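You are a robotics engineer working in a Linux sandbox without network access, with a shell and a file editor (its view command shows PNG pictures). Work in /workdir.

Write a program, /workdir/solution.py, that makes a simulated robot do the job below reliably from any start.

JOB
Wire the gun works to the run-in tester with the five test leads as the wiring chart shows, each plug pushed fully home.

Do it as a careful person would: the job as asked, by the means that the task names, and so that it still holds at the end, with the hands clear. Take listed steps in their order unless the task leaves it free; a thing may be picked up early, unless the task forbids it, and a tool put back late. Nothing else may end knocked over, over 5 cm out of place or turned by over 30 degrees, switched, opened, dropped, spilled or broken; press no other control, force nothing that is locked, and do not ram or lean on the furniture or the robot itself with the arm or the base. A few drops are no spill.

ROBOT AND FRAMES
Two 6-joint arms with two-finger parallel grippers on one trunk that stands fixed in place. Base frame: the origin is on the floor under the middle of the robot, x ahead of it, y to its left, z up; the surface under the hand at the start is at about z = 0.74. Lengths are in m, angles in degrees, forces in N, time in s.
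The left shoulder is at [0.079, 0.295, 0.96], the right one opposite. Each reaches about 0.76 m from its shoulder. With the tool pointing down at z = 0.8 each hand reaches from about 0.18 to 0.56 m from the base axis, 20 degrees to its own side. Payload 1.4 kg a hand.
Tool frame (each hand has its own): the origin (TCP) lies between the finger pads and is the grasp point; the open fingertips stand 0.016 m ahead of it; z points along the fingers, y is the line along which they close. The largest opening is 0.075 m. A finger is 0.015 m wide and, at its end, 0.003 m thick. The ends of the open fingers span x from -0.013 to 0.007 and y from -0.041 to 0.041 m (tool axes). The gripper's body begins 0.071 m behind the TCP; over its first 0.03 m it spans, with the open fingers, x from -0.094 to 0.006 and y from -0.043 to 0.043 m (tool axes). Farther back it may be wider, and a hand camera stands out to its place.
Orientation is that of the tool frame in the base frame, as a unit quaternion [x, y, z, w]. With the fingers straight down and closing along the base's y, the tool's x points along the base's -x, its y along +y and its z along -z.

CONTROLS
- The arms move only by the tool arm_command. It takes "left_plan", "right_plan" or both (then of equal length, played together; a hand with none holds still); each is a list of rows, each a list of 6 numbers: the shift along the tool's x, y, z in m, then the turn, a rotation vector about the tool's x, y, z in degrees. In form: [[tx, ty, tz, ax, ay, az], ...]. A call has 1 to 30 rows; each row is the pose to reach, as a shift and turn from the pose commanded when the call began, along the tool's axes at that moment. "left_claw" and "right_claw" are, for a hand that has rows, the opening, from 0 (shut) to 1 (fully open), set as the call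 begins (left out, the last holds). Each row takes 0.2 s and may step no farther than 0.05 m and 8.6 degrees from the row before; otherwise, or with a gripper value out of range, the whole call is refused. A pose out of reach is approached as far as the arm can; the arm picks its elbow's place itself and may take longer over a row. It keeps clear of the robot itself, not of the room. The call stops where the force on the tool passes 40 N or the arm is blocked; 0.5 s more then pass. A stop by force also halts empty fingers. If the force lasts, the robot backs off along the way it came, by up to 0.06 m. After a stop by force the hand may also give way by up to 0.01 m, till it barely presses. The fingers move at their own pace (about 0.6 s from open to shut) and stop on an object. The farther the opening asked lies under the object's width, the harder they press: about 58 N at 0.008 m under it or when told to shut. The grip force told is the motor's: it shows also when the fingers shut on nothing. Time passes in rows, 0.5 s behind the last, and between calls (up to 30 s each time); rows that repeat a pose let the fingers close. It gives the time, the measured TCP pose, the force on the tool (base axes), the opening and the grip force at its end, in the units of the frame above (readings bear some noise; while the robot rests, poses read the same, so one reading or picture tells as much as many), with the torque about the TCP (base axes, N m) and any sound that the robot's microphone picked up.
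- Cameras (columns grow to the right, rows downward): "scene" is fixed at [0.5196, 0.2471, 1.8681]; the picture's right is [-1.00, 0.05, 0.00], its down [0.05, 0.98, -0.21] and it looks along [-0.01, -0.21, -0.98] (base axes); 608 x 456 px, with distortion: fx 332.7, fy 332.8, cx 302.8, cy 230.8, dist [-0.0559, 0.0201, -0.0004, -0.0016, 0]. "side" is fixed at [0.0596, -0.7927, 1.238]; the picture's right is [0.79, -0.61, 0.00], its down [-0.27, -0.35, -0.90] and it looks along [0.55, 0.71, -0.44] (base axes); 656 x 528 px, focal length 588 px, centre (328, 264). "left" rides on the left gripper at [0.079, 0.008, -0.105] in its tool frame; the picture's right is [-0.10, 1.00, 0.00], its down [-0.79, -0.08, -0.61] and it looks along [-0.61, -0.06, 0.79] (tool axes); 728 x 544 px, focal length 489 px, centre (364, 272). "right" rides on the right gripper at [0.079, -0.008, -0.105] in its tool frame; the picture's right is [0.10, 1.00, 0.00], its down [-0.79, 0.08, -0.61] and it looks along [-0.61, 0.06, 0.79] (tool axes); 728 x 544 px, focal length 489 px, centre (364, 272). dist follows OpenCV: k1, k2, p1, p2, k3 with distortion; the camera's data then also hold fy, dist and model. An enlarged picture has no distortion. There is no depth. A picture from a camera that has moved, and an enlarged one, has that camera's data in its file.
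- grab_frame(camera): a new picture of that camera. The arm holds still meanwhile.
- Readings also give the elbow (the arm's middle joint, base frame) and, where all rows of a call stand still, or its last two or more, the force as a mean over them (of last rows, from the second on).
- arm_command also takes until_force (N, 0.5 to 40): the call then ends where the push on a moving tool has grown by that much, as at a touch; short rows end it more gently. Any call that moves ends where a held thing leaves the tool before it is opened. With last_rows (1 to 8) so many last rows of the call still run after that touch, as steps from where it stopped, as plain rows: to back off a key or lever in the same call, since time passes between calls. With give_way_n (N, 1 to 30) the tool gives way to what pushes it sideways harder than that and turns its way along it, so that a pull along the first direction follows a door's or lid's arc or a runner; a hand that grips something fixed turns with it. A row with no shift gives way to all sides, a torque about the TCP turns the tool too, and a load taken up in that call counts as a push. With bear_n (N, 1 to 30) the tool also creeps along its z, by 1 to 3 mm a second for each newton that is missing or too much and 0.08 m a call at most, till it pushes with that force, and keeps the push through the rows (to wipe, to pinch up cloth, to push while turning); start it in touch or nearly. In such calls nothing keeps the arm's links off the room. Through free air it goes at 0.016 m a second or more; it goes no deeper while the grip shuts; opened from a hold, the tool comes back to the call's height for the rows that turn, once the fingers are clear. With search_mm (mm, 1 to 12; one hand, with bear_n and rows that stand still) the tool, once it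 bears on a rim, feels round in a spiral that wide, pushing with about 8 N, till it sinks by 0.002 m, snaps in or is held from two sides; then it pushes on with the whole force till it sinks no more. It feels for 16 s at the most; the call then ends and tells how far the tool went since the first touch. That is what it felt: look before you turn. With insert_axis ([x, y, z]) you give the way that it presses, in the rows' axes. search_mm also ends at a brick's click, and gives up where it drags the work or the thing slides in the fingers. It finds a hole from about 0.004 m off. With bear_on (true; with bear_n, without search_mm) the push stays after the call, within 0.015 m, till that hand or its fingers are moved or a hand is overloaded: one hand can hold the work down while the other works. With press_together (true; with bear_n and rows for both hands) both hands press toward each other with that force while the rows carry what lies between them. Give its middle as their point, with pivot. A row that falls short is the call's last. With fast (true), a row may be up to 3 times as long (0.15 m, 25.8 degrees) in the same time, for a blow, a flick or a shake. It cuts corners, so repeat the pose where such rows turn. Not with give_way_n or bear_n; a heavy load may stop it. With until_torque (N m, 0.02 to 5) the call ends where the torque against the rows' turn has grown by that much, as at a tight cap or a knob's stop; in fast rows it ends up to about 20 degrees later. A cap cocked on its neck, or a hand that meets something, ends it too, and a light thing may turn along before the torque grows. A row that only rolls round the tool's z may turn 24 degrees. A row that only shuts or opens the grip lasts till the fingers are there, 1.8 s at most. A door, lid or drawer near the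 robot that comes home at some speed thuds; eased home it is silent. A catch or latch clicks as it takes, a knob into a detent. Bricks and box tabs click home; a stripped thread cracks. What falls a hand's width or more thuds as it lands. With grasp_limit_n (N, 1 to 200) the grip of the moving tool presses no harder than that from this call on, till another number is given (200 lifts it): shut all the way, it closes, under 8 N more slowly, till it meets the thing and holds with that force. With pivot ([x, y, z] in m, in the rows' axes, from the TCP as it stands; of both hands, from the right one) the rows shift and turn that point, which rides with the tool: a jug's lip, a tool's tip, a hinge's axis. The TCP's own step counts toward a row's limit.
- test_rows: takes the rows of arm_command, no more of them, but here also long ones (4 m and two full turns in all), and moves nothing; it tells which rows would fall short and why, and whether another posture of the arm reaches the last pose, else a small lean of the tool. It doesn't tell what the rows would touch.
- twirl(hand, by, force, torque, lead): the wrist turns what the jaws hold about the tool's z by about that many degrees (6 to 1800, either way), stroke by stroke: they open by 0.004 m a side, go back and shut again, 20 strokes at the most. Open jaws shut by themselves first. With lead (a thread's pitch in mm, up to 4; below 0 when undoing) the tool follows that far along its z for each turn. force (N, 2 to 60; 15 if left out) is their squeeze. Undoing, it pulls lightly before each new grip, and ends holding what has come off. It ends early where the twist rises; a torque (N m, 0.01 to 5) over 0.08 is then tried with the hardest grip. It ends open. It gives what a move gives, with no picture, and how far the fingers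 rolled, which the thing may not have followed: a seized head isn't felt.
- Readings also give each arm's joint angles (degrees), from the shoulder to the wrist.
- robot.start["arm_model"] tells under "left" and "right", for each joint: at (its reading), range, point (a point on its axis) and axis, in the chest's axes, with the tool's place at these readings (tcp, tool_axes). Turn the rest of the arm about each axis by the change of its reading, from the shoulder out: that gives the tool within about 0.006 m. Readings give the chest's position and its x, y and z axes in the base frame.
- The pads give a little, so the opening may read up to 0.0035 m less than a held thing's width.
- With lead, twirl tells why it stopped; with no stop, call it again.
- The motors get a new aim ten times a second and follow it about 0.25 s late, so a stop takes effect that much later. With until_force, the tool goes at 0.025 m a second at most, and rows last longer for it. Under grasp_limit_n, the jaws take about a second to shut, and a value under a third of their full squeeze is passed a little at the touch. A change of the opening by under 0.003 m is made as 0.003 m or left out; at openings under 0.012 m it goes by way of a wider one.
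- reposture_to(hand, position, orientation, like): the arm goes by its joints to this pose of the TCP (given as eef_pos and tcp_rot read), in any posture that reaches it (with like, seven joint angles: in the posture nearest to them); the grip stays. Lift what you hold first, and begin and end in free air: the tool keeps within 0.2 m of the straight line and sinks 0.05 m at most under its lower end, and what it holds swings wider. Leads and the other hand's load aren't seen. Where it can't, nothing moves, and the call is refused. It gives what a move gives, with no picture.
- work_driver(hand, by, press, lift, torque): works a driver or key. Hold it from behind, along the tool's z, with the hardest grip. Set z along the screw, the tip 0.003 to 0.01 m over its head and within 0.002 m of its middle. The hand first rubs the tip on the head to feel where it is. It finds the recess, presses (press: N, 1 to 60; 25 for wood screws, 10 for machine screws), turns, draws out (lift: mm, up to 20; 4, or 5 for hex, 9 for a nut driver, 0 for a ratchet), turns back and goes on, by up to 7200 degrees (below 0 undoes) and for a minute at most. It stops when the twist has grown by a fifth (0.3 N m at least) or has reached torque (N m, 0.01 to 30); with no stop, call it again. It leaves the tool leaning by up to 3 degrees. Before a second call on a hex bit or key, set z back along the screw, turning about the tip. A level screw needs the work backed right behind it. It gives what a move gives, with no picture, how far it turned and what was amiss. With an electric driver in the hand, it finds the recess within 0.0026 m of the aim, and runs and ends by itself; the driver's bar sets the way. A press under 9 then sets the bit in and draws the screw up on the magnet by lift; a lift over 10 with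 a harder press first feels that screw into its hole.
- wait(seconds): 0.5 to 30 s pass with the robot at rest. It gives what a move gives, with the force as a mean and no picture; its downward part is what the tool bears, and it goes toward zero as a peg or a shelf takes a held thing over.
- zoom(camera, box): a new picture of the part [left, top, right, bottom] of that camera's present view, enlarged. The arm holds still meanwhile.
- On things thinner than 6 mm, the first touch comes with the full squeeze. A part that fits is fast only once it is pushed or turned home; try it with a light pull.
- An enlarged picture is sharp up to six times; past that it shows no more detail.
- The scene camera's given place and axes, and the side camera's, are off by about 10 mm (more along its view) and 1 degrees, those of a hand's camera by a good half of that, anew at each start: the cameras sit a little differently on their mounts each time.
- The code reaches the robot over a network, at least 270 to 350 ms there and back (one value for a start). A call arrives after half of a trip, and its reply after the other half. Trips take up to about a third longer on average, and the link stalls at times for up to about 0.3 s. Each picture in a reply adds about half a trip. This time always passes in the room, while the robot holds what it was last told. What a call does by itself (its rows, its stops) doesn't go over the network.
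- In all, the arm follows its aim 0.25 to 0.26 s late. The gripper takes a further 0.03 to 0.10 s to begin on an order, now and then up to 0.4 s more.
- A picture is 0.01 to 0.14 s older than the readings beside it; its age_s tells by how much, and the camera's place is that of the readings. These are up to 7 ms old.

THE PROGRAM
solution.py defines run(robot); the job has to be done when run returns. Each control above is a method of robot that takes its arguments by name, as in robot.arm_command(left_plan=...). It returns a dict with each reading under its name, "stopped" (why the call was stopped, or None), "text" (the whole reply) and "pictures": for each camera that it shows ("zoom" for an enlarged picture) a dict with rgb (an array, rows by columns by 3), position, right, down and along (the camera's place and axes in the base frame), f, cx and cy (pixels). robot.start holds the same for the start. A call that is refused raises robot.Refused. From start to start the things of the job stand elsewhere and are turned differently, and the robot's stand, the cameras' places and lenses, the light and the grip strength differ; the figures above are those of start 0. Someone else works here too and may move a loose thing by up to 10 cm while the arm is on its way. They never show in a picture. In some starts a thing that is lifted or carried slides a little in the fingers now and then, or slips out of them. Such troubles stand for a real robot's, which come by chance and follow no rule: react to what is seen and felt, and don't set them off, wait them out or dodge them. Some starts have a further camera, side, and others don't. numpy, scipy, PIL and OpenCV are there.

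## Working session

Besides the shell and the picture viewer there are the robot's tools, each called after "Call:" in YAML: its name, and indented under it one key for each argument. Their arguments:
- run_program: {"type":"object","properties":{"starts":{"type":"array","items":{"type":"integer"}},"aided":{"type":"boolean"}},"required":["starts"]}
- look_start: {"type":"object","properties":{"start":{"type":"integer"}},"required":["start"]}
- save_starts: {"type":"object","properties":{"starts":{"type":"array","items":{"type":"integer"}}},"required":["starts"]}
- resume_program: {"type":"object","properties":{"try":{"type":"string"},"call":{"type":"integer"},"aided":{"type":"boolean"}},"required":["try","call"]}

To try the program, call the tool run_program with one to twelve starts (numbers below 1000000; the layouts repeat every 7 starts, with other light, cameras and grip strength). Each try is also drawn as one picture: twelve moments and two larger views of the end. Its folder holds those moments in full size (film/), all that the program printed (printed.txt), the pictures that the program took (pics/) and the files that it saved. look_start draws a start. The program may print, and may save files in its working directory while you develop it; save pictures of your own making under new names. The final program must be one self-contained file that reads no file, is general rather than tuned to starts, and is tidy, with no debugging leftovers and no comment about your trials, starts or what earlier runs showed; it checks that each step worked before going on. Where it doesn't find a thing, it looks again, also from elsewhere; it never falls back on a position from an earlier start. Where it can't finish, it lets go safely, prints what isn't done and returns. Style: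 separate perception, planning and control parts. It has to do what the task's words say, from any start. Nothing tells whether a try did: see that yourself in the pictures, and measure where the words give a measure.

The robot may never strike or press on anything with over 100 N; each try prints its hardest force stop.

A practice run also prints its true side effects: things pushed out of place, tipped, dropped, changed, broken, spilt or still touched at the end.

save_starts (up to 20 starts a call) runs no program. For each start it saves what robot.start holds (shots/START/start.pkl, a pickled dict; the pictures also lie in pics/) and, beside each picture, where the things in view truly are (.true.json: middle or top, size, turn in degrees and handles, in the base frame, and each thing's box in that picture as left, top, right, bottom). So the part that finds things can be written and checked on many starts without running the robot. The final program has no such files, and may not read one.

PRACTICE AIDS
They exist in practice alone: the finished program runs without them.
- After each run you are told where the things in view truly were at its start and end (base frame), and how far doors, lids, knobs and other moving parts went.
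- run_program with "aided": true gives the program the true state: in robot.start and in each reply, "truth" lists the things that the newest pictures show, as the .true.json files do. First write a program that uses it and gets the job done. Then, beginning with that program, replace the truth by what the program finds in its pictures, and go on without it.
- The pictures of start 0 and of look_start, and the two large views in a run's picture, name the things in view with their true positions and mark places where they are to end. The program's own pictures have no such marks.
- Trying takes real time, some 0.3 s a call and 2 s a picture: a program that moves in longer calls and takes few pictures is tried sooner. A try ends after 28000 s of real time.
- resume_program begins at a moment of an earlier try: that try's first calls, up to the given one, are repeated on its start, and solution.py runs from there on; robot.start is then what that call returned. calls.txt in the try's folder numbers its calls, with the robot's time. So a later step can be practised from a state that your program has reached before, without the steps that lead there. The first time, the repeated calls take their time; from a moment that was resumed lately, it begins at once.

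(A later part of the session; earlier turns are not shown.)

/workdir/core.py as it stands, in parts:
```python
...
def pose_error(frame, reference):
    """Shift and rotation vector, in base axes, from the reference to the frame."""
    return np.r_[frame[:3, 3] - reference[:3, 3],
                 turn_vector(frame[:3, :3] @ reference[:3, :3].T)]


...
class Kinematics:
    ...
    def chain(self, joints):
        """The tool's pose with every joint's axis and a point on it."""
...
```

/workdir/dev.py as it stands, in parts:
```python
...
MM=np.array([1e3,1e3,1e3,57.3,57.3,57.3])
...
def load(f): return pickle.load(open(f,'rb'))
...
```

```bash
cd /workdir && export OMP_NUM_THREADS=1 && cat > t1.py <<'E'
from ex import *
np.set_printoptions(precision=2)
for st in (0,):
    K,D=load(f'runs/010_start{st}/data.pkl')
    for d in D[:47]:
        T,Ax,P=K.chain(d['q'])
        print(d['tag'],d['q']-D[0]['q'],'read-fk',pose_error(d['read'],T)*MM,'read-cmd',pose_error(d['read'],d['cmd'])*MM)
E
python3 t1.py; cat runs/010_start0/calls.txt | sed -n 3,8p
```

```text
start [0. 0. 0. 0. 0. 0.] read-fk [-0.25  0.12 -0.54  0.11  0.07  0.07] read-cmd [-0.2   0.95  3.29 -0.51 -0.15  0.08]
step [0.1 0.4 0.  0.2 0.  0.1] read-fk [-0.34  0.24 -0.38  0.07  0.05  0.04] read-cmd [-0.55  0.49  1.97 -0.56  0.08 -0.19]
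step [ 0.4  0.7 -0.1  0.7  0.6  0.4] read-fk [-0.3   0.31 -0.51  0.02  0.05  0.11] read-cmd [-0.8   0.31  1.33 -0.23  0.09 -0.11]
step [ 0.5  0.8 -0.1  0.7  0.7  0.5] read-fk [-0.19  0.16 -0.02 -0.02  0.02 -0.03] read-cmd [ 0.44 -1.07  2.57 -0.51 -0.15 -0.44]
step [ 0.5  0.9 -0.1  1.1  0.8  0.8] read-fk [-0.24  0.25 -0.59  0.04  0.03 -0.01] read-cmd [ 0.59 -0.87  2.2  -0.55 -0.02 -0.35]
step [0.8 1.1 0.1 1.2 1.4 1.2] read-fk [-0.03  0.13 -0.26  0.05  0.06 -0.05] read-cmd [ 0.34 -1.17  1.82 -0.34 -0.13 -0.3 ]
step [0.7 1.2 0.1 1.3 1.4 1.2] read-fk [-0.15  0.27 -0.2   0.    0.12 -0.01] read-cmd [ 1.58 -1.08  2.41 -0.58 -0.14 -0.38]
step [0.7 1.2 0.1 1.6 1.4 1.2] read-fk [ 0.12 -0.04 -0.01 -0.03  0.02 -0.08] read-cmd [-0.67  0.33  0.92 -0.13  0.23 -0.23]
step [0.8 1.2 0.  1.1 1.5 1.1] read-fk [-0.15  0.7  -0.28 -0.05  0.08  0.1 ] read-cmd [-0.51  0.25  0.54 -0.06 -0.02  0.03]
step [0.6 1.2 0.  1.2 1.2 1.1] read-fk [ 0.12 -0.14  0.11 -0.12 -0.05 -0.03] read-cmd [-1.86  1.06 -0.65  0.03  0.31  0.19]
step [ 0.5  1.2 -0.1  0.5  1.   0.7] read-fk [-0.44 -0.17 -0.2  -0.09  0.12 -0.06] read-cmd [-1.11  0.37 -0.95 -0.04  0.18  0.06]
step [ 0.3  1.1 -0.4  0.5  0.4  0.3] read-fk [ 0.37 -0.28  0.05 -0.02 -0.12  0.01] read-cmd [-0.16 -0.13 -0.27 -0.1   0.16 -0.07]
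step [ 0.3  1.1 -0.5  0.2  0.4  0.3] read-fk [-0.05 -0.08 -0.15  0.11 -0.01 -0.02] read-cmd [-0.62 -0.05 -0.91  0.09  0.17  0.13]
step [ 0.4  1.1 -0.5 -0.1  0.2  0. ] read-fk [ 0.13 -0.03 -0.18  0.03 -0.02 -0.  ] read-cmd [-1.67 -0.57 -1.97  0.17  0.26 -0.07]
step [ 0.2  1.1 -0.6 -0.5  0.  -0.3] read-fk [-0.12  0.6  -0.05  0.11  0.07 -0.03] read-cmd [-1.22  0.61 -2.24  0.29  0.28 -0.02]
step [ 0.1  1.1 -0.7 -0.7 -0.1 -0.6] read-fk [-0.23 -0.32  0.02  0.03  0.01 -0.12] read-cmd [-1.47  0.38 -2.82  0.43  0.27 -0.07]
step [ 0.2  1.  -0.7 -0.6 -0.2 -0.5] read-fk [-0.41  0.02 -0.54  0.05  0.07 -0.09] read-cmd [-0.72 -1.08 -1.53  0.03  0.13 -0.34]
step [ 0.3  1.1 -0.6 -0.6 -0.1 -0.2] read-fk [ 0.06  0.24 -0.15  0.04 -0.04  0.08] read-cmd [ 0.33 -1.84 -0.83 -0.26 -0.11 -0.21]
step [ 0.3  1.1 -0.7  0.2  0.1  0.1] read-fk [-0.02  0.31 -0.16  0.03 -0.01  0.08] read-cmd [ 0.09 -1.01 -0.04 -0.19  0.16 -0.09]
step [ 0.4  1.1 -0.7  0.1  0.6  0.1] read-fk [-0.02 -0.21 -0.14 -0.01  0.08 -0.1 ] read-cmd [ 0.31 -1.01 -0.29 -0.11  0.24  0.06]
step [ 0.4  1.1 -0.7  0.1  0.6  0.1] read-fk [-0.12 -0.31 -0.24 -0.01  0.08 -0.1 ] read-cmd [-0.25 -1.01 -1.04 -0.28  0.57  0.24]
step [ 0.6  1.1 -0.2 -0.6  0.9 -0.3] read-fk [ 0.37 -0.17  0.38 -0.12 -0.07 -0.01] read-cmd [-1.02 -0.51 -2.29 -0.24  0.43  0.14]
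step [ 0.5  1.  -0.2 -0.7  1.1 -0.7] read-fk [-0.1   0.12  0.19  0.06 -0.06 -0.11] read-cmd [-0.78  0.89 -2.25  0.02  0.51  0.1 ]
step [ 0.6  0.6  0.4 -1.5  1.2 -1.2] read-fk [ 0.05  0.01 -0.26  0.05  0.11 -0.01] read-cmd [-1.24  0.89 -2.41 -0.15  0.48 -0.08]
step [ 0.7  0.6  0.4 -1.5  1.2 -1.2] read-fk [ 0.3   0.4  -0.26  0.05  0.11  0.09] read-cmd [-1.8   0.79 -3.09 -0.32  0.81  0.1 ]
step [ 0.7  0.6  0.4 -1.5  1.2 -1.2] read-fk [ 0.2   0.2  -0.26 -0.06  0.01  0.06] read-cmd [-1.44  0.49 -2.41 -0.26  0.37 -0.12]
step [ 0.6  0.7  0.2 -1.1  1.2 -1.2] read-fk [ 0.42 -0.06  0.33 -0.02 -0.13  0.02] read-cmd [-0.79  0.99 -1.44  0.12  0.15 -0.23]
step [ 0.6  0.7  0.1 -1.1  1.2 -0.7] read-fk [-0.33  0.03 -0.36 -0.03 -0.05 -0.02] read-cmd [-0.53  0.2  -0.97 -0.06 -0.18 -0.04]
step [ 0.6  0.7  0.  -0.5  1.2 -0.7] read-fk [ 0.03 -0.27  0.15 -0.07  0.02 -0.06] read-cmd [-1.07  0.8  -0.2   0.36 -0.04 -0.26]
step [ 0.5  0.7 -0.2  0.   1.  -0.2] read-fk [ 0.37 -0.33  0.32  0.01 -0.08  0.08] read-cmd [-0.71  0.7   0.76  0.36 -0.12  0.1 ]
step [ 0.4  0.7 -0.2  0.   0.5 -0.3] read-fk [ 0.45 -0.15  0.27  0.01 -0.08  0.09] read-cmd [-0.54  0.2   1.11  0.24 -0.2  -0.3 ]
step [ 0.4  0.8 -0.3  0.2  0.4  0.3] read-fk [ 0.39  0.15 -0.13 -0.05 -0.04  0.01] read-cmd [-0.57 -0.1   0.86  0.06 -0.28 -0.11]
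step [ 0.2  0.9 -0.4  0.5  0.   0.7] read-fk [-0.31 -0.06 -0.05  0.06  0.09 -0.04] read-cmd [-1.3  -0.1   0.8   0.02 -0.03 -0.01]
step [ 0.2  1.  -0.4  0.5 -0.1  0.6] read-fk [-0.05  0.16  0.24  0.06 -0.16 -0.02] read-cmd [-0.93  0.    1.04  0.22 -0.47 -0.31]
step [ 0.2  1.  -0.4  0.5 -0.1  0.6] read-fk [ 0.05  0.06  0.24  0.06 -0.16 -0.02] read-cmd [-1.3  -0.    0.4   0.05 -0.14 -0.12]
step [ 0.2  1.  -0.4  0.5 -0.1  0.6] read-fk [ 0.15  0.16  0.34  0.06 -0.16 -0.02] read-cmd [-1.68  0.2  -0.13 -0.12  0.2   0.07]
step [ 0.4  1.  -0.3 -0.1  0.3  0.3] read-fk [ 0.19 -0.1  -0.02 -0.   -0.05 -0.08] read-cmd [-0.86 -0.9  -0.56 -0.19  0.02 -0.06]
x [ 0.2  1.3 -0.8 -0.2  0.3  0.1] read-fk [-0.1   0.16 -0.12  0.03  0.09 -0.01] read-cmd [-0.96 -1.1  -0.06 -0.22 -0.09  0.05]
x [ 0.   1.4 -1.2  0.1  0.2 -0.1] read-fk [ 0.29  0.43 -0.1   0.1   0.04  0.04] read-cmd [-1.96 -0.5   0.74 -0.11 -0.09  0.08]
x [-0.3  1.9 -1.9  0.1  0.2 -0.3] read-fk [-0.12  0.12 -0.4   0.07 -0.01  0.02] read-cmd [-1.46 -0.9   0.54 -0.14 -0.3   0.19]
x [-0.6  2.3 -2.6  0.4  0.1 -0.6] read-fk [-0.03  0.31 -0.15  0.    0.05 -0.1 ] read-cmd [-1.36 -0.4   1.04 -0.11 -0.2   0.08]
x [-0.9  2.8 -3.2  0.5  0.  -0.9] read-fk [ 0.17  0.39 -0.14 -0.02  0.    0.05] read-cmd [-1.26  0.1   0.44 -0.04 -0.19  0.22]
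x [-0.8  2.8 -3.2  0.5  0.  -0.9] read-fk [-0.07 -0.1  -0.04  0.02  0.    0.04] read-cmd [ 1.14 -1.    0.54 -0.   -0.19  0.12]
x [-0.6  2.7 -2.6  0.5  0.1 -0.8] read-fk [-0.17 -0.46 -0.36 -0.    0.   -0.05] read-cmd [ 0.34 -0.2  -1.96  0.28  0.17 -0.04]
x [-0.4  2.5 -2.1  0.5  0.1 -0.6] read-fk [-0.19 -0.07 -0.59  0.08  0.12 -0.09] read-cmd [ 0.24  0.5  -3.26  0.43  0.53 -0.12]
x [-0.1  1.9 -1.2  0.4  0.1 -0.4] read-fk [-0.    0.02  0.03 -0.03  0.06  0.01] read-cmd [-1.06  1.1  -2.86  0.32  0.64 -0.15]
x [ 0.1  1.5 -0.9  0.4  0.1 -0.1] read-fk [-0.16 -0.37 -0.14  0.08  0.03 -0.08] read-cmd [ 0.24 -0.1  -1.86  0.21  0.53 -0.18]
3 6.5 s arm_command
4 7.9 s arm_command
5 9.3 s arm_command
6 10.8 s arm_command
7 12.3 s arm_command
8 13.7 s arm_command
```

```bash
cd /workdir; ls; wc -l src/*.py *.py; cat build.sh; cat src/a_geometry.py
```

```text
__pycache__
ba0.py
ba1.py
ba2.py
ba3.py
build.sh
core.py
dev.py
ex.py
lib.py
pan.py
pics
runs
sheet.py
shots
solution.py
src
start0
t1.py
t2.py
t_cal.py
t_pan.py
t_plug.py
t_tip.py
tmp
   126 src/a_geometry.py
   224 src/b_panels.py
   144 src/c_plugs.py
    86 src/d_calib.py
   112 src/h_arm.py
    68 src/i_survey.py
    16 ba0.py
    29 ba1.py
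    20 ba2.py
    32 ba3.py
   760 core.py
    51 dev.py
    36 ex.py
    90 lib.py
   117 pan.py
    10 sheet.py
    22 solution.py
     7 t1.py
    24 t2.py
    23 t_cal.py
    21 t_pan.py
    21 t_plug.py
    16 t_tip.py
  2055 total
#!/bin/bash
cd /workdir; cat src/*.py > core.py
"""Wires the gun works to the run-in tester with the five test leads."""

import cv2
import numpy as np
from scipy import ndimage
from scipy.optimize import least_squares
from scipy.spatial.transform import Rotation

# =============================================================================
# Geometry
# =============================================================================

X, Y, Z = np.eye(3)
TOOL_DOWN = np.diag([-1.0, 1.0, -1.0])


def pose(position=(0, 0, 0), rotation=np.eye(3)):
    result = np.eye(4)
    result[:3, :3] = rotation
    result[:3, 3] = position
    return result


def inverse(frame):
    return pose(-frame[:3, :3].T @ frame[:3, 3], frame[:3, :3].T)


def apply(frame, points):
    return np.asarray(points, float) @ frame[:3, :3].T + frame[:3, 3]


def shifted(frame, offset):
    """The frame moved by an offset given in base axes."""
    return pose(frame[:3, 3] + offset, frame[:3, :3])


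def turn(vector):
    return cv2.Rodrigues(np.asarray(vector, float))[0]


def turn_vector(rotation):
    return Rotation.from_matrix(rotation).as_rotvec()


def small_pose(values):
    """A pose from a shift and a rotation vector."""
    return pose(values[:3], turn(values[3:6]))


def pose_error(frame, reference):
    """Shift and rotation vector, in base axes, from the reference to the frame."""
    return np.r_[frame[:3, 3] - reference[:3, 3],
                 turn_vector(frame[:3, :3] @ reference[:3, :3].T)]


def yawed(degrees):
    return turn(np.radians(degrees) * Z)


def yaw_of(direction):
    return np.degrees(np.arctan2(direction[1], direction[0]))


def wrap(degrees):
    return (degrees + 180.0) % 360.0 - 180.0


def unit(vector):
    return vector / np.linalg.norm(vector, axis=-1, keepdims=True)


def tool_rotation(heading, tilt=0.0, lean=0.0):
    """The camera faces the heading, the fingers tilt toward it and lean about it."""
    return Rotation.from_euler("ZXY", [heading, lean, -tilt], degrees=True).as_matrix() @ TOOL_DOWN


def tool_angles(rotation):
    heading, lean, pitch = Rotation.from_matrix(rotation @ TOOL_DOWN).as_euler("ZXY", degrees=True)
    return np.array([heading, -pitch, lean])


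class Kinematics:
    """One arm's joints, from the robot's own arm model."""

    def __init__(self, model, chest):
        self.used = [i for i, axis in enumerate(model["axis"]) if np.linalg.norm(axis) > 0.5]
        self.home = np.array(model["at"])[self.used]
        self.limits = np.array(model["range"])[self.used]
        self.axes = unit(np.array(model["axis"])[self.used]) @ chest[:3, :3].T
        self.points = apply(chest, np.array(model["point"])[self.used])
        tool_axes = Rotation.from_matrix(np.array(model["tool_axes"]).T).as_matrix()
        self.tool = chest @ pose(model["tcp"], tool_axes)

    def chain(self, joints):
        """The tool's pose with every joint's axis and a point on it."""
        frame, axes, points = np.eye(4), [], []
        for axis, point, angle in zip(self.axes, self.points, np.radians(joints - self.home)):
            axes.append(frame[:3, :3] @ axis)
            points.append(apply(frame, point))
            rotation = turn(axis * angle)
            frame = frame @ pose(point - rotation @ point, rotation)
        return frame @ self.tool, np.array(axes), np.array(points)

    def solve(self, target, seed=None):
        """Joint angles for a pose, whatever their limits, or None out of reach."""
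        joints = np.array([0.0, 30, 90, 50, 90, 0] if seed is None else seed)
        weights = np.array([1, 1, 1, 0.2, 0.2, 0.2])
        for _ in range(30):
            tool, axes, points = self.chain(joints)
            error = pose_error(target, tool) * weights
            if np.linalg.norm(error) < 1e-4:
                joints[5] = wrap(joints[5])
                return joints
            jacobian = np.c_[np.cross(axes, tool[:3, 3] - points), axes].T * weights[:, None]
            change = np.linalg.solve(jacobian.T @ jacobian + 1e-5 * np.eye(6), jacobian.T @ error)
            joints = joints + np.degrees(change * min(1.0, 0.5 / np.abs(change).max()))
            joints[2] = max(joints[2], 20.0)
        return None

    def room(self, joints):
        """Degrees left to the nearest joint limit or to a stretched elbow."""
        if joints is None:
            return -90.0
        to_limits = np.minimum(joints - self.limits[:, 0], self.limits[:, 1] - joints)
        return min(to_limits.min(), joints[2] - 35.0)
```

```bash
cd /workdir; cat src/b_panels.py
```

```text
# =============================================================================
# Perception: pictures
# =============================================================================


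class View:
    """A colour-balanced picture with the pose of its camera."""

    def __init__(self, picture, camera, balance):
        self.rgb = picture["rgb"].astype(np.float32) * np.float32(balance)
        self.focal = picture["f"]
        self.centre = np.array([picture["cx"], picture["cy"]])
        self.camera = camera

    def project(self, points, frame=np.eye(4)):
        """Pixels of points that are given in a frame."""
        local = apply(inverse(self.camera) @ frame, points)
        return self.centre + self.focal * local[..., :2] / np.maximum(local[..., 2:], 1e-3)

    def ray(self, pixels):
        flat = (np.asarray(pixels, float) - self.centre) / self.focal
        return np.concatenate([flat, np.ones_like(flat[..., :1])], -1) @ self.camera[:3, :3].T

    def on_level(self, pixels, height):
        """Where the pixels' rays come down to a height; far away where they do not."""
        rays = self.ray(pixels)
        return self.camera[:3, 3] + rays * (height - self.camera[2, 3]) / np.minimum(rays[..., 2:], -1e-3)


def sample(image, pixels):
    """Interpolated values at a grid of pixels, NaN outside the picture."""
    where = np.clip(pixels - 0.5, -10, 10000).astype(np.float32)
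    return cv2.remap(image, where[..., 0], where[..., 1], cv2.INTER_LINEAR,
                     borderMode=cv2.BORDER_CONSTANT, borderValue=(np.nan,) * 3)


def colour_balance(rgb):
    """Channel gains that make the bench top grey."""
    pixels = rgb[::4, ::4].reshape(-1, 3).astype(float)
    pixels = pixels[(pixels.min(1) > 60) & (pixels.max(1) < 235)]
    pixels = pixels[np.ptp(pixels, axis=1) < 0.25 * pixels.max(1)]
    return 1.0 / np.median(pixels / pixels.mean(1, keepdims=True), axis=0)


def strongest_rise(profiles, steps):
    """Where each profile rises most steeply, favouring its middle; NaN where it does not."""
    slope = ndimage.gaussian_filter1d(np.nan_to_num(np.gradient(profiles, axis=1)), 1.0, axis=1,
                                      mode="nearest")
    before, here, after = slope[:, :-2], slope[:, 1:-1], slope[:, 2:]
    peaks = np.where((here > before) & (here >= after), here, 0.0)
    best = np.argmax(peaks * np.exp(-0.5 * (steps[1:-1] / steps[-1]) ** 2), axis=1)
    before, here, after, peak = (a[np.arange(len(best)), best] for a in (before, here, after, peaks))
    fraction = 0.5 * (before - after) / np.minimum(before - 2 * here + after, -1e-9)
    return np.where(peak > 0, steps[best + 1] + fraction * (steps[1] - steps[0]), np.nan)


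def find_fingertips(view):
    """Pixels of the two open fingers' far corners, the picture's left one first."""
    grey = cv2.GaussianBlur(view.rgb.max(2), (0, 0), 0.8)
    bench = np.median(grey[: len(grey) // 3])
    dark = cv2.morphologyEx((grey < 0.62 * bench).astype(np.uint8), cv2.MORPH_OPEN, np.ones((3, 3)))
    tips = []
    for columns in (slice(0, int(view.centre[0])), slice(int(view.centre[0]), None)):
        _, parts, stats, _ = cv2.connectedComponentsWithStats(dark[:, columns])
        if len(stats) < 2:
            return None
        rows, cols = np.nonzero(parts == 1 + np.argmax(stats[1:, cv2.CC_STAT_AREA]))
        top = rows < rows.min() + 4
        tips.append([cols[top].mean() + columns.start + 0.5, rows.min() + 0.5])
    return np.array(tips)


# =============================================================================
# Perception: the two socket panels
# A panel's frame: origin at its middle socket, x into it, y to the left, z up.
# =============================================================================

NOMINAL_BENCH_Z = 0.74
SOCKET_PITCH = 0.044
SOCKET_HEIGHT = 0.032
RING_INNER, RING_OUTER = 0.00621, 0.00943
LABEL_HALF_WIDTH, LABEL_HALF_HEIGHT, LABEL_RISE = 0.02009, 0.00563, 0.0199
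PANEL_TOP = 0.03418
TOP_LABEL_HALF_WIDTH, TOP_LABEL_FRONT, TOP_LABEL_BACK = 0.02057, 0.00504, 0.02024
SOCKET_OFFSETS = SOCKET_PITCH * np.arange(2, -3, -1)
PAINT_BLUENESS = {"tester": 0.42, "gun works": -0.85}


def panel_edges():
    """Points on the printed edges: place, way to the paint, face normal, and ring or label."""
    edges = []
    for y in SOCKET_OFFSETS:
        for angle in np.arange(16) * np.pi / 8:
            way = np.cos(angle) * Y + np.sin(angle) * Z
            edges += [(y * Y + RING_OUTER * way, way, -X, True),
                      (y * Y + RING_INNER * way, -way, -X, True)]
        top_middle = (TOP_LABEL_FRONT + TOP_LABEL_BACK) / 2 * X + PANEL_TOP * Z
        labels = [(LABEL_RISE * Z, LABEL_HALF_WIDTH, LABEL_HALF_HEIGHT, Z, -X),
                  (top_middle, TOP_LABEL_HALF_WIDTH, (TOP_LABEL_BACK - TOP_LABEL_FRONT) / 2, X, Z)]
        for middle, half_width, half_height, up, normal in labels:
            middle = middle + y * Y
            for side in (-1, 1):
                edges += [(middle + t * half_width * Y + side * half_height * up, side * up, normal, False)
                          for t in np.linspace(-0.87, 0.87, 9)]
                edges += [(middle + side * half_width * Y + t * half_height * up, side * Y, normal, False)
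                          for t in (-0.6, 0.0, 0.6)]
    return [np.array(column) for column in zip(*edges)]


PANEL_EDGES = panel_edges()


def paint_map(view, kind):
    """About 1 where the picture has that panel's paint, 0 where it is grey."""
    rgb = cv2.GaussianBlur(view.rgb, (0, 0), 0.7)
    blueness = (rgb[..., 2] - rgb[..., 0]) / (rgb.mean(2) + 15)
    return np.clip(blueness / PAINT_BLUENESS[kind], -0.2, 1.3)


def search_panel(view, kind, guess, span, sockets_needed):
    """A rough pose from the row of rings, looked for within a span to either side of a guess."""
    y, z = np.meshgrid(np.arange(span + 0.12, -span - 0.12, -0.001), np.arange(0.07, -0.07, -0.001))
    grid = np.stack([0 * y, y, z], -1)
    paint = np.nan_to_num(sample(paint_map(view, kind), view.project(grid, guess)))
    radius = np.hypot(*np.mgrid[-12:13, -12:13]) * 0.001
    printed = ((radius > RING_INNER) & (radius < RING_OUTER)) | (radius < 0.0028)
    painted = ~printed & (radius < 0.0125)
    kernel = (painted / painted.sum() - printed / printed.sum()).astype(np.float32)
    response = cv2.filter2D(paint, -1, kernel)
    response *= cv2.filter2D(np.float32(paint > 0.4), -1, np.float32(painted / painted.sum())) > 0.8
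    near = np.clip(ndimage.maximum_filter(response, 5), 0, 0.35)
    best = (0.0, None)
    for pitch in SOCKET_PITCH * 1000 * np.arange(0.76, 1.3, 0.03):
        for slope in np.arange(-0.18, 0.19, 0.03):
            steps = np.rint(np.outer(np.arange(-2, 3), [pitch * slope, pitch])).astype(int)
            total = sum(np.roll(near, -step, (0, 1)) for step in steps) * (np.abs(y) <= span)
            if total.max() > best[0]:
                best = (total.max(), np.unravel_index(total.argmax(), total.shape) + steps)
    model, seen = [], []
    for offset, (row, column) in zip(SOCKET_OFFSETS, best[1] if best[0] else []):
        window = np.s_[max(row - 4, 0):row + 5, max(column - 4, 0):column + 5]
        if response[window].size and response[window].max() > 0.15:
            model.append(offset * Y)
            seen.append(grid[window].reshape(-1, 3)[response[window].argmax()])
    if len(model) < sockets_needed:
        return None
    pixels = view.project(seen, guess)

    def residuals(change):
        return np.r_[(view.project(model, guess @ small_pose(change)) - pixels).ravel(), change[3:] / 0.04]

    return guess @ small_pose(least_squares(residuals, np.zeros(6), x_scale=0.01).x)


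def fit_panel(view, kind, guess, shift_doubt=0.02, turn_doubt=0.1):
    """The pose that lays rings and labels on the picture, and how many edge points agree."""
    points, ways, normals, on_ring = PANEL_EDGES
    paint = paint_map(view, kind)
    smooth = cv2.GaussianBlur(view.rgb, (0, 0), 0.7)
    brightest, grey = smooth.max(2), smooth.mean(2)
    facing = (unit(apply(inverse(guess), view.camera[:3, 3]) - points) * normals).sum(1) > 0.25
    pixel = 0.5 * view.focal / 490
    doubt = np.repeat([shift_doubt, turn_doubt], 3)
    change = np.zeros(6)
    for reach in (0.003, 0.002, 0.0012, 0.001):
        panel = guess @ small_pose(change)
        steps = np.linspace(-reach, reach, 25)
        lines = view.project(points[:, None] + steps[:, None] * ways[:, None], panel)
        if reach > 0.0015:
            profiles = sample(paint, lines)
        else:
            profiles = np.where(on_ring[:, None], sample(brightest, lines), -sample(grey, lines))
        found = points + np.nan_to_num(rise := strongest_rise(profiles, steps))[:, None] * ways
        sides = view.project(found[:, None] + np.array([[-0.001], [0.0013]]) * ways[:, None], panel)
        (inside, outside), (light_inside, light_outside) = sample(paint, sides).T, sample(grey, sides).T
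        good = facing & np.isfinite(rise) & (outside > 0.35) & (outside - inside > 0.15)
        good &= on_ring | (light_inside > 1.15 * light_outside)
        if good.sum() < 15:
            return guess, 0
        pixels = view.project(found[good], panel)
        along = view.project((found + 0.001 * np.cross(normals, ways))[good], panel) - pixels
        across = unit(along[:, ::-1] * [-1, 1])

        def misses(values):
            seen = view.project(points[good], guess @ small_pose(values))
            return ((seen - pixels) * across).sum(1) / pixel

        change = robust_fit(misses, change, doubt, 3.0 if reach > 0.0015 else 1.0)
    return guess @ small_pose(change), int((np.abs(misses(change)) < 1.5).sum())


def sight_panel(view, kind, guess, span=0.05):
    """The panel's pose where it shows clearly near a guess, else None."""
    rough = search_panel(view, kind, guess, span, 4)
    panel, agreeing = (None, 0) if rough is None else fit_panel(view, kind, rough)
    return panel if agreeing > 230 else None


def locate_panel(view, kind):
    """The panel's pose without a guess, from the foot of a large patch of its paint."""
    paint = cv2.morphologyEx(np.uint8(paint_map(view, kind) > 0.55), cv2.MORPH_OPEN, np.ones((7, 7)))
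    _, parts, stats, _ = cv2.connectedComponentsWithStats(paint)
    for part in 1 + np.argsort(-stats[1:, cv2.CC_STAT_AREA])[:3]:
        ground = view.on_level(np.argwhere(parts == part)[:, ::-1], NOMINAL_BENCH_Z)
        foot = ground[ground[:, 0] < np.percentile(ground[:, 0], 2) + 0.025]
        guess = pose([foot[:, 0].min(), np.median(foot[:, 1]), NOMINAL_BENCH_Z + SOCKET_HEIGHT])
        panel = sight_panel(view, kind, guess, 0.1) if np.linalg.norm(guess[:2, 3]) < 0.9 else None
        if panel is not None:
            return panel
    return None


def robust_fit(misses, values, doubt, tolerance, rounds=4):
    """Gauss-Newton steps that discount outliers and keep each value within its doubt of zero."""
    for _ in range(rounds):
        now = misses(values)
        slopes = np.array([misses(values + 1e-3 * d * e) - now
                           for d, e in zip(doubt, np.eye(len(values)))]).T / 1e-3
        weights = 1.0 / (1.0 + (now / tolerance) ** 2)
        normal = slopes.T @ (weights[:, None] * slopes) + np.eye(len(values))
        values = values - doubt * np.linalg.solve(normal, slopes.T @ (weights * now) + values / doubt)
    return values
```

```bash
cd /workdir; cat src/c_plugs.py src/d_calib.py
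```

```text
# =============================================================================
# Perception: leads and plugs
# A plug's frame: origin in the middle of the body's front face, x along the pin.
# =============================================================================

LEAD_COLOURS = {            # hue, hue tolerance, least saturation
    "brown": (20.0, 8.0, 0.28),
    "blue": (-136.0, 9.0, 0.40),
    "green": (132.0, 16.0, 0.26),
    "red": (1.5, 8.0, 0.38),
    "yellow": (44.0, 11.0, 0.38),
}
PLUG_RADIUS = 0.007
PIN_LENGTH = 0.014
BODY_LENGTH = 0.032
PLUG_MIDDLE = -0.014 * X


def tube(sections, squareness):
    """Vertices of a body along x, from (x, half width) sections."""
    angles = (np.arange(24) + 0.5) * np.pi / 12
    ring = np.c_[0 * angles, np.cos(angles), np.sin(angles)]
    ring /= ((np.abs(ring) ** squareness).sum(1) ** (1 / squareness))[:, None]
    return np.concatenate([x * X + half_width * ring for x, half_width in sections])


PLUG_BODY = tube([(0.0, 0.0064), (-0.001, 0.007), (-0.027, 0.007), (-BODY_LENGTH, 0.0045)], 3.5)
PLUG_TAIL = tube([(-BODY_LENGTH, 0.0027), (-0.046, 0.0017)], 2.0)


def lead_masks(view):
    """For each lead, where the picture has its colour."""
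    hsv = cv2.cvtColor(cv2.GaussianBlur(view.rgb, (0, 0), 0.8) / 255, cv2.COLOR_RGB2HSV)
    hue, saturation, value = hsv.transpose(2, 0, 1)
    return {colour: (np.abs(wrap(hue - centre)) < tolerance) & (saturation > least) & (value > 0.11)
            for colour, (centre, tolerance, least) in LEAD_COLOURS.items()}


def paint_hull(image, pixels, value=1):
    corners = np.rint((np.clip(pixels, -3000, 3000) - 0.5) * 16).astype(np.int32)
    cv2.fillConvexPoly(image, cv2.convexHull(corners), value, shift=4)


def plug_outline(view, plug, count=90):
    """Points of the body on its outline in the picture, with the outward normals there."""
    pixels = view.project(PLUG_BODY, plug)
    corners = cv2.convexHull(pixels.astype(np.float32), returnPoints=False).ravel()
    following = np.roll(corners, -1)
    sides = pixels[following] - pixels[corners]
    ends = np.cumsum(np.linalg.norm(sides, axis=1))
    places = (np.arange(count) + 0.5) * ends[-1] / count
    side = np.searchsorted(ends, places)
    left = ((ends[side] - places) / np.linalg.norm(sides[side], axis=1))[:, None]
    points = PLUG_BODY[corners[side]] * left + PLUG_BODY[following[side]] * (1 - left)
    return points, unit(sides[side][:, ::-1] * [1, -1])


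def plug_match(view, evidence, plug):
    """How well a plug there explains the evidence: 1 lead's colour, 0 hidden, -1 anything else."""
    body, tail = view.project(PLUG_BODY, plug), view.project(PLUG_TAIL, plug)
    margin = 0.0035 * view.focal / np.linalg.norm(plug[:3, 3] - view.camera[:3, 3])
    both = np.r_[body, tail]
    low = np.maximum(np.floor(both.min(0) - margin), 0).astype(int)
    high = np.maximum(np.ceil(both.max(0) + margin), 0).astype(int)
    patch = evidence[low[1]:high[1], low[0]:high[0]]
    if not patch.size:
        return 0.0
    inside = np.zeros(patch.shape, np.uint8)
    paint_hull(inside, body - low)
    paint_hull(inside, tail - low)
    around = (cv2.distanceTransform(1 - inside, cv2.DIST_L2, 3) < margin) & (inside == 0)
    area = sum(cv2.contourArea(cv2.convexHull(np.float32(part))) for part in (body, tail))
    return (patch[inside > 0].sum() - 0.8 * (patch[around] > 0).sum()) / area


def plug_edges(view, colour, plug, reach, hidden):
    """Outline points paired with the colour edges found within a reach of them."""
    points, normals = plug_outline(view, plug)
    scale = view.focal / np.linalg.norm(plug[:3, 3] - view.camera[:3, 3])
    steps = np.linspace(-reach, reach, 25) * scale
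    pixels = view.project(points, plug)
    tint = cv2.cvtColor(np.float32([[[LEAD_COLOURS[colour][0] % 360, 1, 1]]]), cv2.COLOR_HSV2RGB)[0, 0]
    strength = cv2.GaussianBlur(view.rgb @ unit(tint - tint.mean()), (0, 0), 0.7)
    rise = strongest_rise(-sample(strength, pixels[:, None] + steps[:, None] * normals[:, None]), steps)
    found = pixels + np.nan_to_num(rise)[:, None] * normals
    sides = found[:, None] + np.array([[-0.0011], [0.0011]]) * scale * normals[:, None]
    inside, outside = sample(np.float32(lead_masks(view)[colour]), sides).T
    good = np.isfinite(rise) & (inside > 0.5) & (outside < 0.5)
    good &= sample(np.float32(hidden), sides).max(1) < 0.5
    return points[good], found[good], normals[good], 0.00025 * scale


def fit_plug(views, colour, guess, doubt, reaches=(0.003, 0.0018, 0.0012)):
    """The pose that lays the plug's outline on (view, hidden) pairs, and the share that agrees."""
    change = np.zeros(6)
    for reach in reaches:
        plug = guess @ small_pose(change)
        edges = [plug_edges(view, colour, plug, reach, hidden) for view, hidden in views]

        def misses(values):
            moved = guess @ small_pose(values)
            return np.concatenate([((view.project(points, moved) - found) * normals).sum(1) / error
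                                   for (view, _), (points, found, normals, error) in zip(views, edges)])

        if sum(len(points) for points, *_ in edges) < 8:
            return guess, 0.0
        change = robust_fit(misses, change, np.array(doubt), 1.5)
    return guess @ small_pose(change), (np.abs(misses(change)) < 2.0).sum() / (90.0 * len(views))


def find_plugs(view, colour, hidden, bench_z):
    """The plugs of one lead that lie on the bench in this view, as (match, pose), best first."""
    masks = lead_masks(view)
    hidden = hidden | np.any([mask for other, mask in masks.items() if other != colour], axis=0)
    evidence = np.where(hidden, 0, np.where(masks[colour], 1, -1)).astype(np.float32)
    x, y = np.meshgrid(np.arange(0.15, 0.8, 0.002), np.arange(-0.7, 0.7, 0.002))
    grid = np.stack([x, y, 0 * x + bench_z + PLUG_RADIUS], -1)
    top_view = np.nan_to_num(sample(np.maximum(evidence, 0), view.project(grid)))
    top_view *= np.linalg.norm(grid - view.camera[:3, 3], axis=-1) < 0.55
    blobs = cv2.GaussianBlur(top_view, (0, 0), 2.5) - cv2.GaussianBlur(top_view, (0, 0), 9)
    peaks = np.argwhere((blobs == ndimage.maximum_filter(blobs, 11)) & (blobs > 0.28))
    plugs = []
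    for row, column in sorted(peaks, key=lambda peak: -blobs[tuple(peak)])[:5]:
        def lying(yaw, slide):
            return pose(grid[row, column], yawed(yaw)) @ pose(slide * X - PLUG_MIDDLE)

        def match(plug):
            return plug_match(view, evidence, plug)

        axis = max(range(0, 360, 12), key=lambda yaw: match(lying(yaw, 0.0)))
        fits = []
        for yaw in (axis, axis + 180):
            rough = max((lying(yaw, slide) for slide in np.arange(-0.009, 0.01, 0.003)), key=match)
            plug, _ = fit_plug([(view, hidden)], colour, rough, (0.005, 0.005, 0.0001, 0.002, 0.002, 0.2))
            fits.append((match(plug), plug))
        plugs.append(max(fits, key=lambda fit: fit[0]))
    distinct = []
    for score, plug in sorted(plugs, key=lambda fit: -fit[0]):
        middle = apply(plug, PLUG_MIDDLE)
        if score > 0.3 and all(np.linalg.norm(middle - apply(p, PLUG_MIDDLE)) > 0.013 for _, p in distinct):
            distinct.append((score, plug))
    return distinct


# =============================================================================
# Perception: where the hands and their cameras truly are
# =============================================================================

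HANDS = ("left", "right")
FULL_OPENING = 0.075
FINGERTIP = np.array([0.0065, 0.0015, 0.014])       # its far corner, with the fingers shut


def reported_camera(picture):
    axes = np.c_[picture["right"], picture["down"], picture["along"]]
    return pose(picture["position"], Rotation.from_matrix(axes).as_matrix())


class HandModel:
    """The difference between an arm's readings and the truth: joint offsets, sag, camera mount."""

    SAG = np.radians([0.0, 0.035, 0.09, 0.5, 0.4, 0.2])         # per N m of weight
    PLAY = np.radians([0.1, 0.0, 0.0, 0.15, 0.12, 0.05])
    DOUBT = np.r_[np.radians([0.4, 0.4, 0.4, 1.2, 1.2, 1.2]),
                  np.radians([0.001, 0.02, 0.04, 0.25, 0.25, 0.2]),
                  0.006, 0.006, 0.008, np.radians([0.6, 0.6, 0.6])]

    def __init__(self, kinematics, nominal_mount):
        self.kinematics = kinematics
        self.nominal_mount = nominal_mount
        self.values = np.zeros(len(self.DOUBT))

    @property
    def mount(self):
        return self.nominal_mount @ small_pose(self.values[12:])

    def correction(self, joints, swing=0.0):
        """Takes a read pose to the true one; swing is the way the first joint last went."""
        tool, axes, points = self.kinematics.chain(joints)
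        weights = [((points[1] + points[2]) / 2, 13, 2), ((points[2] + points[3]) / 2, 10, 3),
                   (points[3], 4, 3), (points[4], 4, 4), (apply(tool, [-0.035, 0, -0.11]), 8, 6)]
        torque = np.zeros(6)
        for centre, newtons, carriers in weights:
            lever = (centre - points)[:carriers]
            torque[:carriers] += newtons * (axes[:carriers, 1] * lever[:, 0] - axes[:carriers, 0] * lever[:, 1])
        slack = np.r_[-swing, np.tanh(torque[1:] / 0.1)]
        change = self.values[:6] + (self.SAG + self.values[6:12]) * torque + self.PLAY * slack
        return self.kinematics.chain(joints + np.degrees(change))[0] @ inverse(tool)

    def camera(self, shot):
        """The true pose of the camera for a shot."""
        read = reported_camera(shot.picture)
        return self.correction(shot.joints, shot.swing) @ read @ small_pose(self.values[12:])


class Shot:
    """A hand camera's picture with the arm's state at that time."""

    def __init__(self, hand, picture, joints, swing, gap):
        self.hand, self.picture, self.joints, self.swing, self.gap = hand, picture, joints, swing, gap


def calibrate(models, panels, sightings, fingertips):
    """Adjusts both hand models and both panels' poses to all that the cameras saw of them."""
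    kinds, size = list(panels), len(HandModel.DOUBT)
    doubt = np.r_[np.tile(HandModel.DOUBT, 2), np.tile([0.05, 0.05, 0.05, 0.2], len(kinds))]
    upright = {kind: pose(panel[:3, 3], yawed(yaw_of(panel[:, 0]))) for kind, panel in panels.items()}

    def adopt(values):
        for i, hand in enumerate(HANDS):
            models[hand].values = values[i * size:(i + 1) * size]
        for kind, (x, y, z, yaw) in zip(kinds, values[2 * size:].reshape(-1, 4)):
            panels[kind] = upright[kind] @ small_pose([x, y, z, 0, 0, yaw])

    def misses(values):
        adopt(values)
        result = [pose_error(models[shot.hand].camera(shot) @ seen, panels[kind])
                  / np.repeat([0.0005, np.radians(0.17)], 3) for shot, kind, seen in sightings]
        for shot, pixels in fingertips:
            corners = (FINGERTIP + shot.gap / 2 * Y) * [[1, -1, 1], [1, 1, 1]]
            view = View(dict(shot.picture, rgb=np.zeros(3)), models[shot.hand].mount, 1.0)
            result.append((view.project(corners) - pixels).ravel() / 1.0)
        return np.concatenate(result)

    values = np.r_[models["left"].values, models["right"].values, np.zeros(4 * len(kinds))]
    for tolerance in (30.0, 5.0, 2.0):
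        values = robust_fit(misses, values, doubt, tolerance, rounds=2)
    return np.median(np.abs(misses(values)))
```

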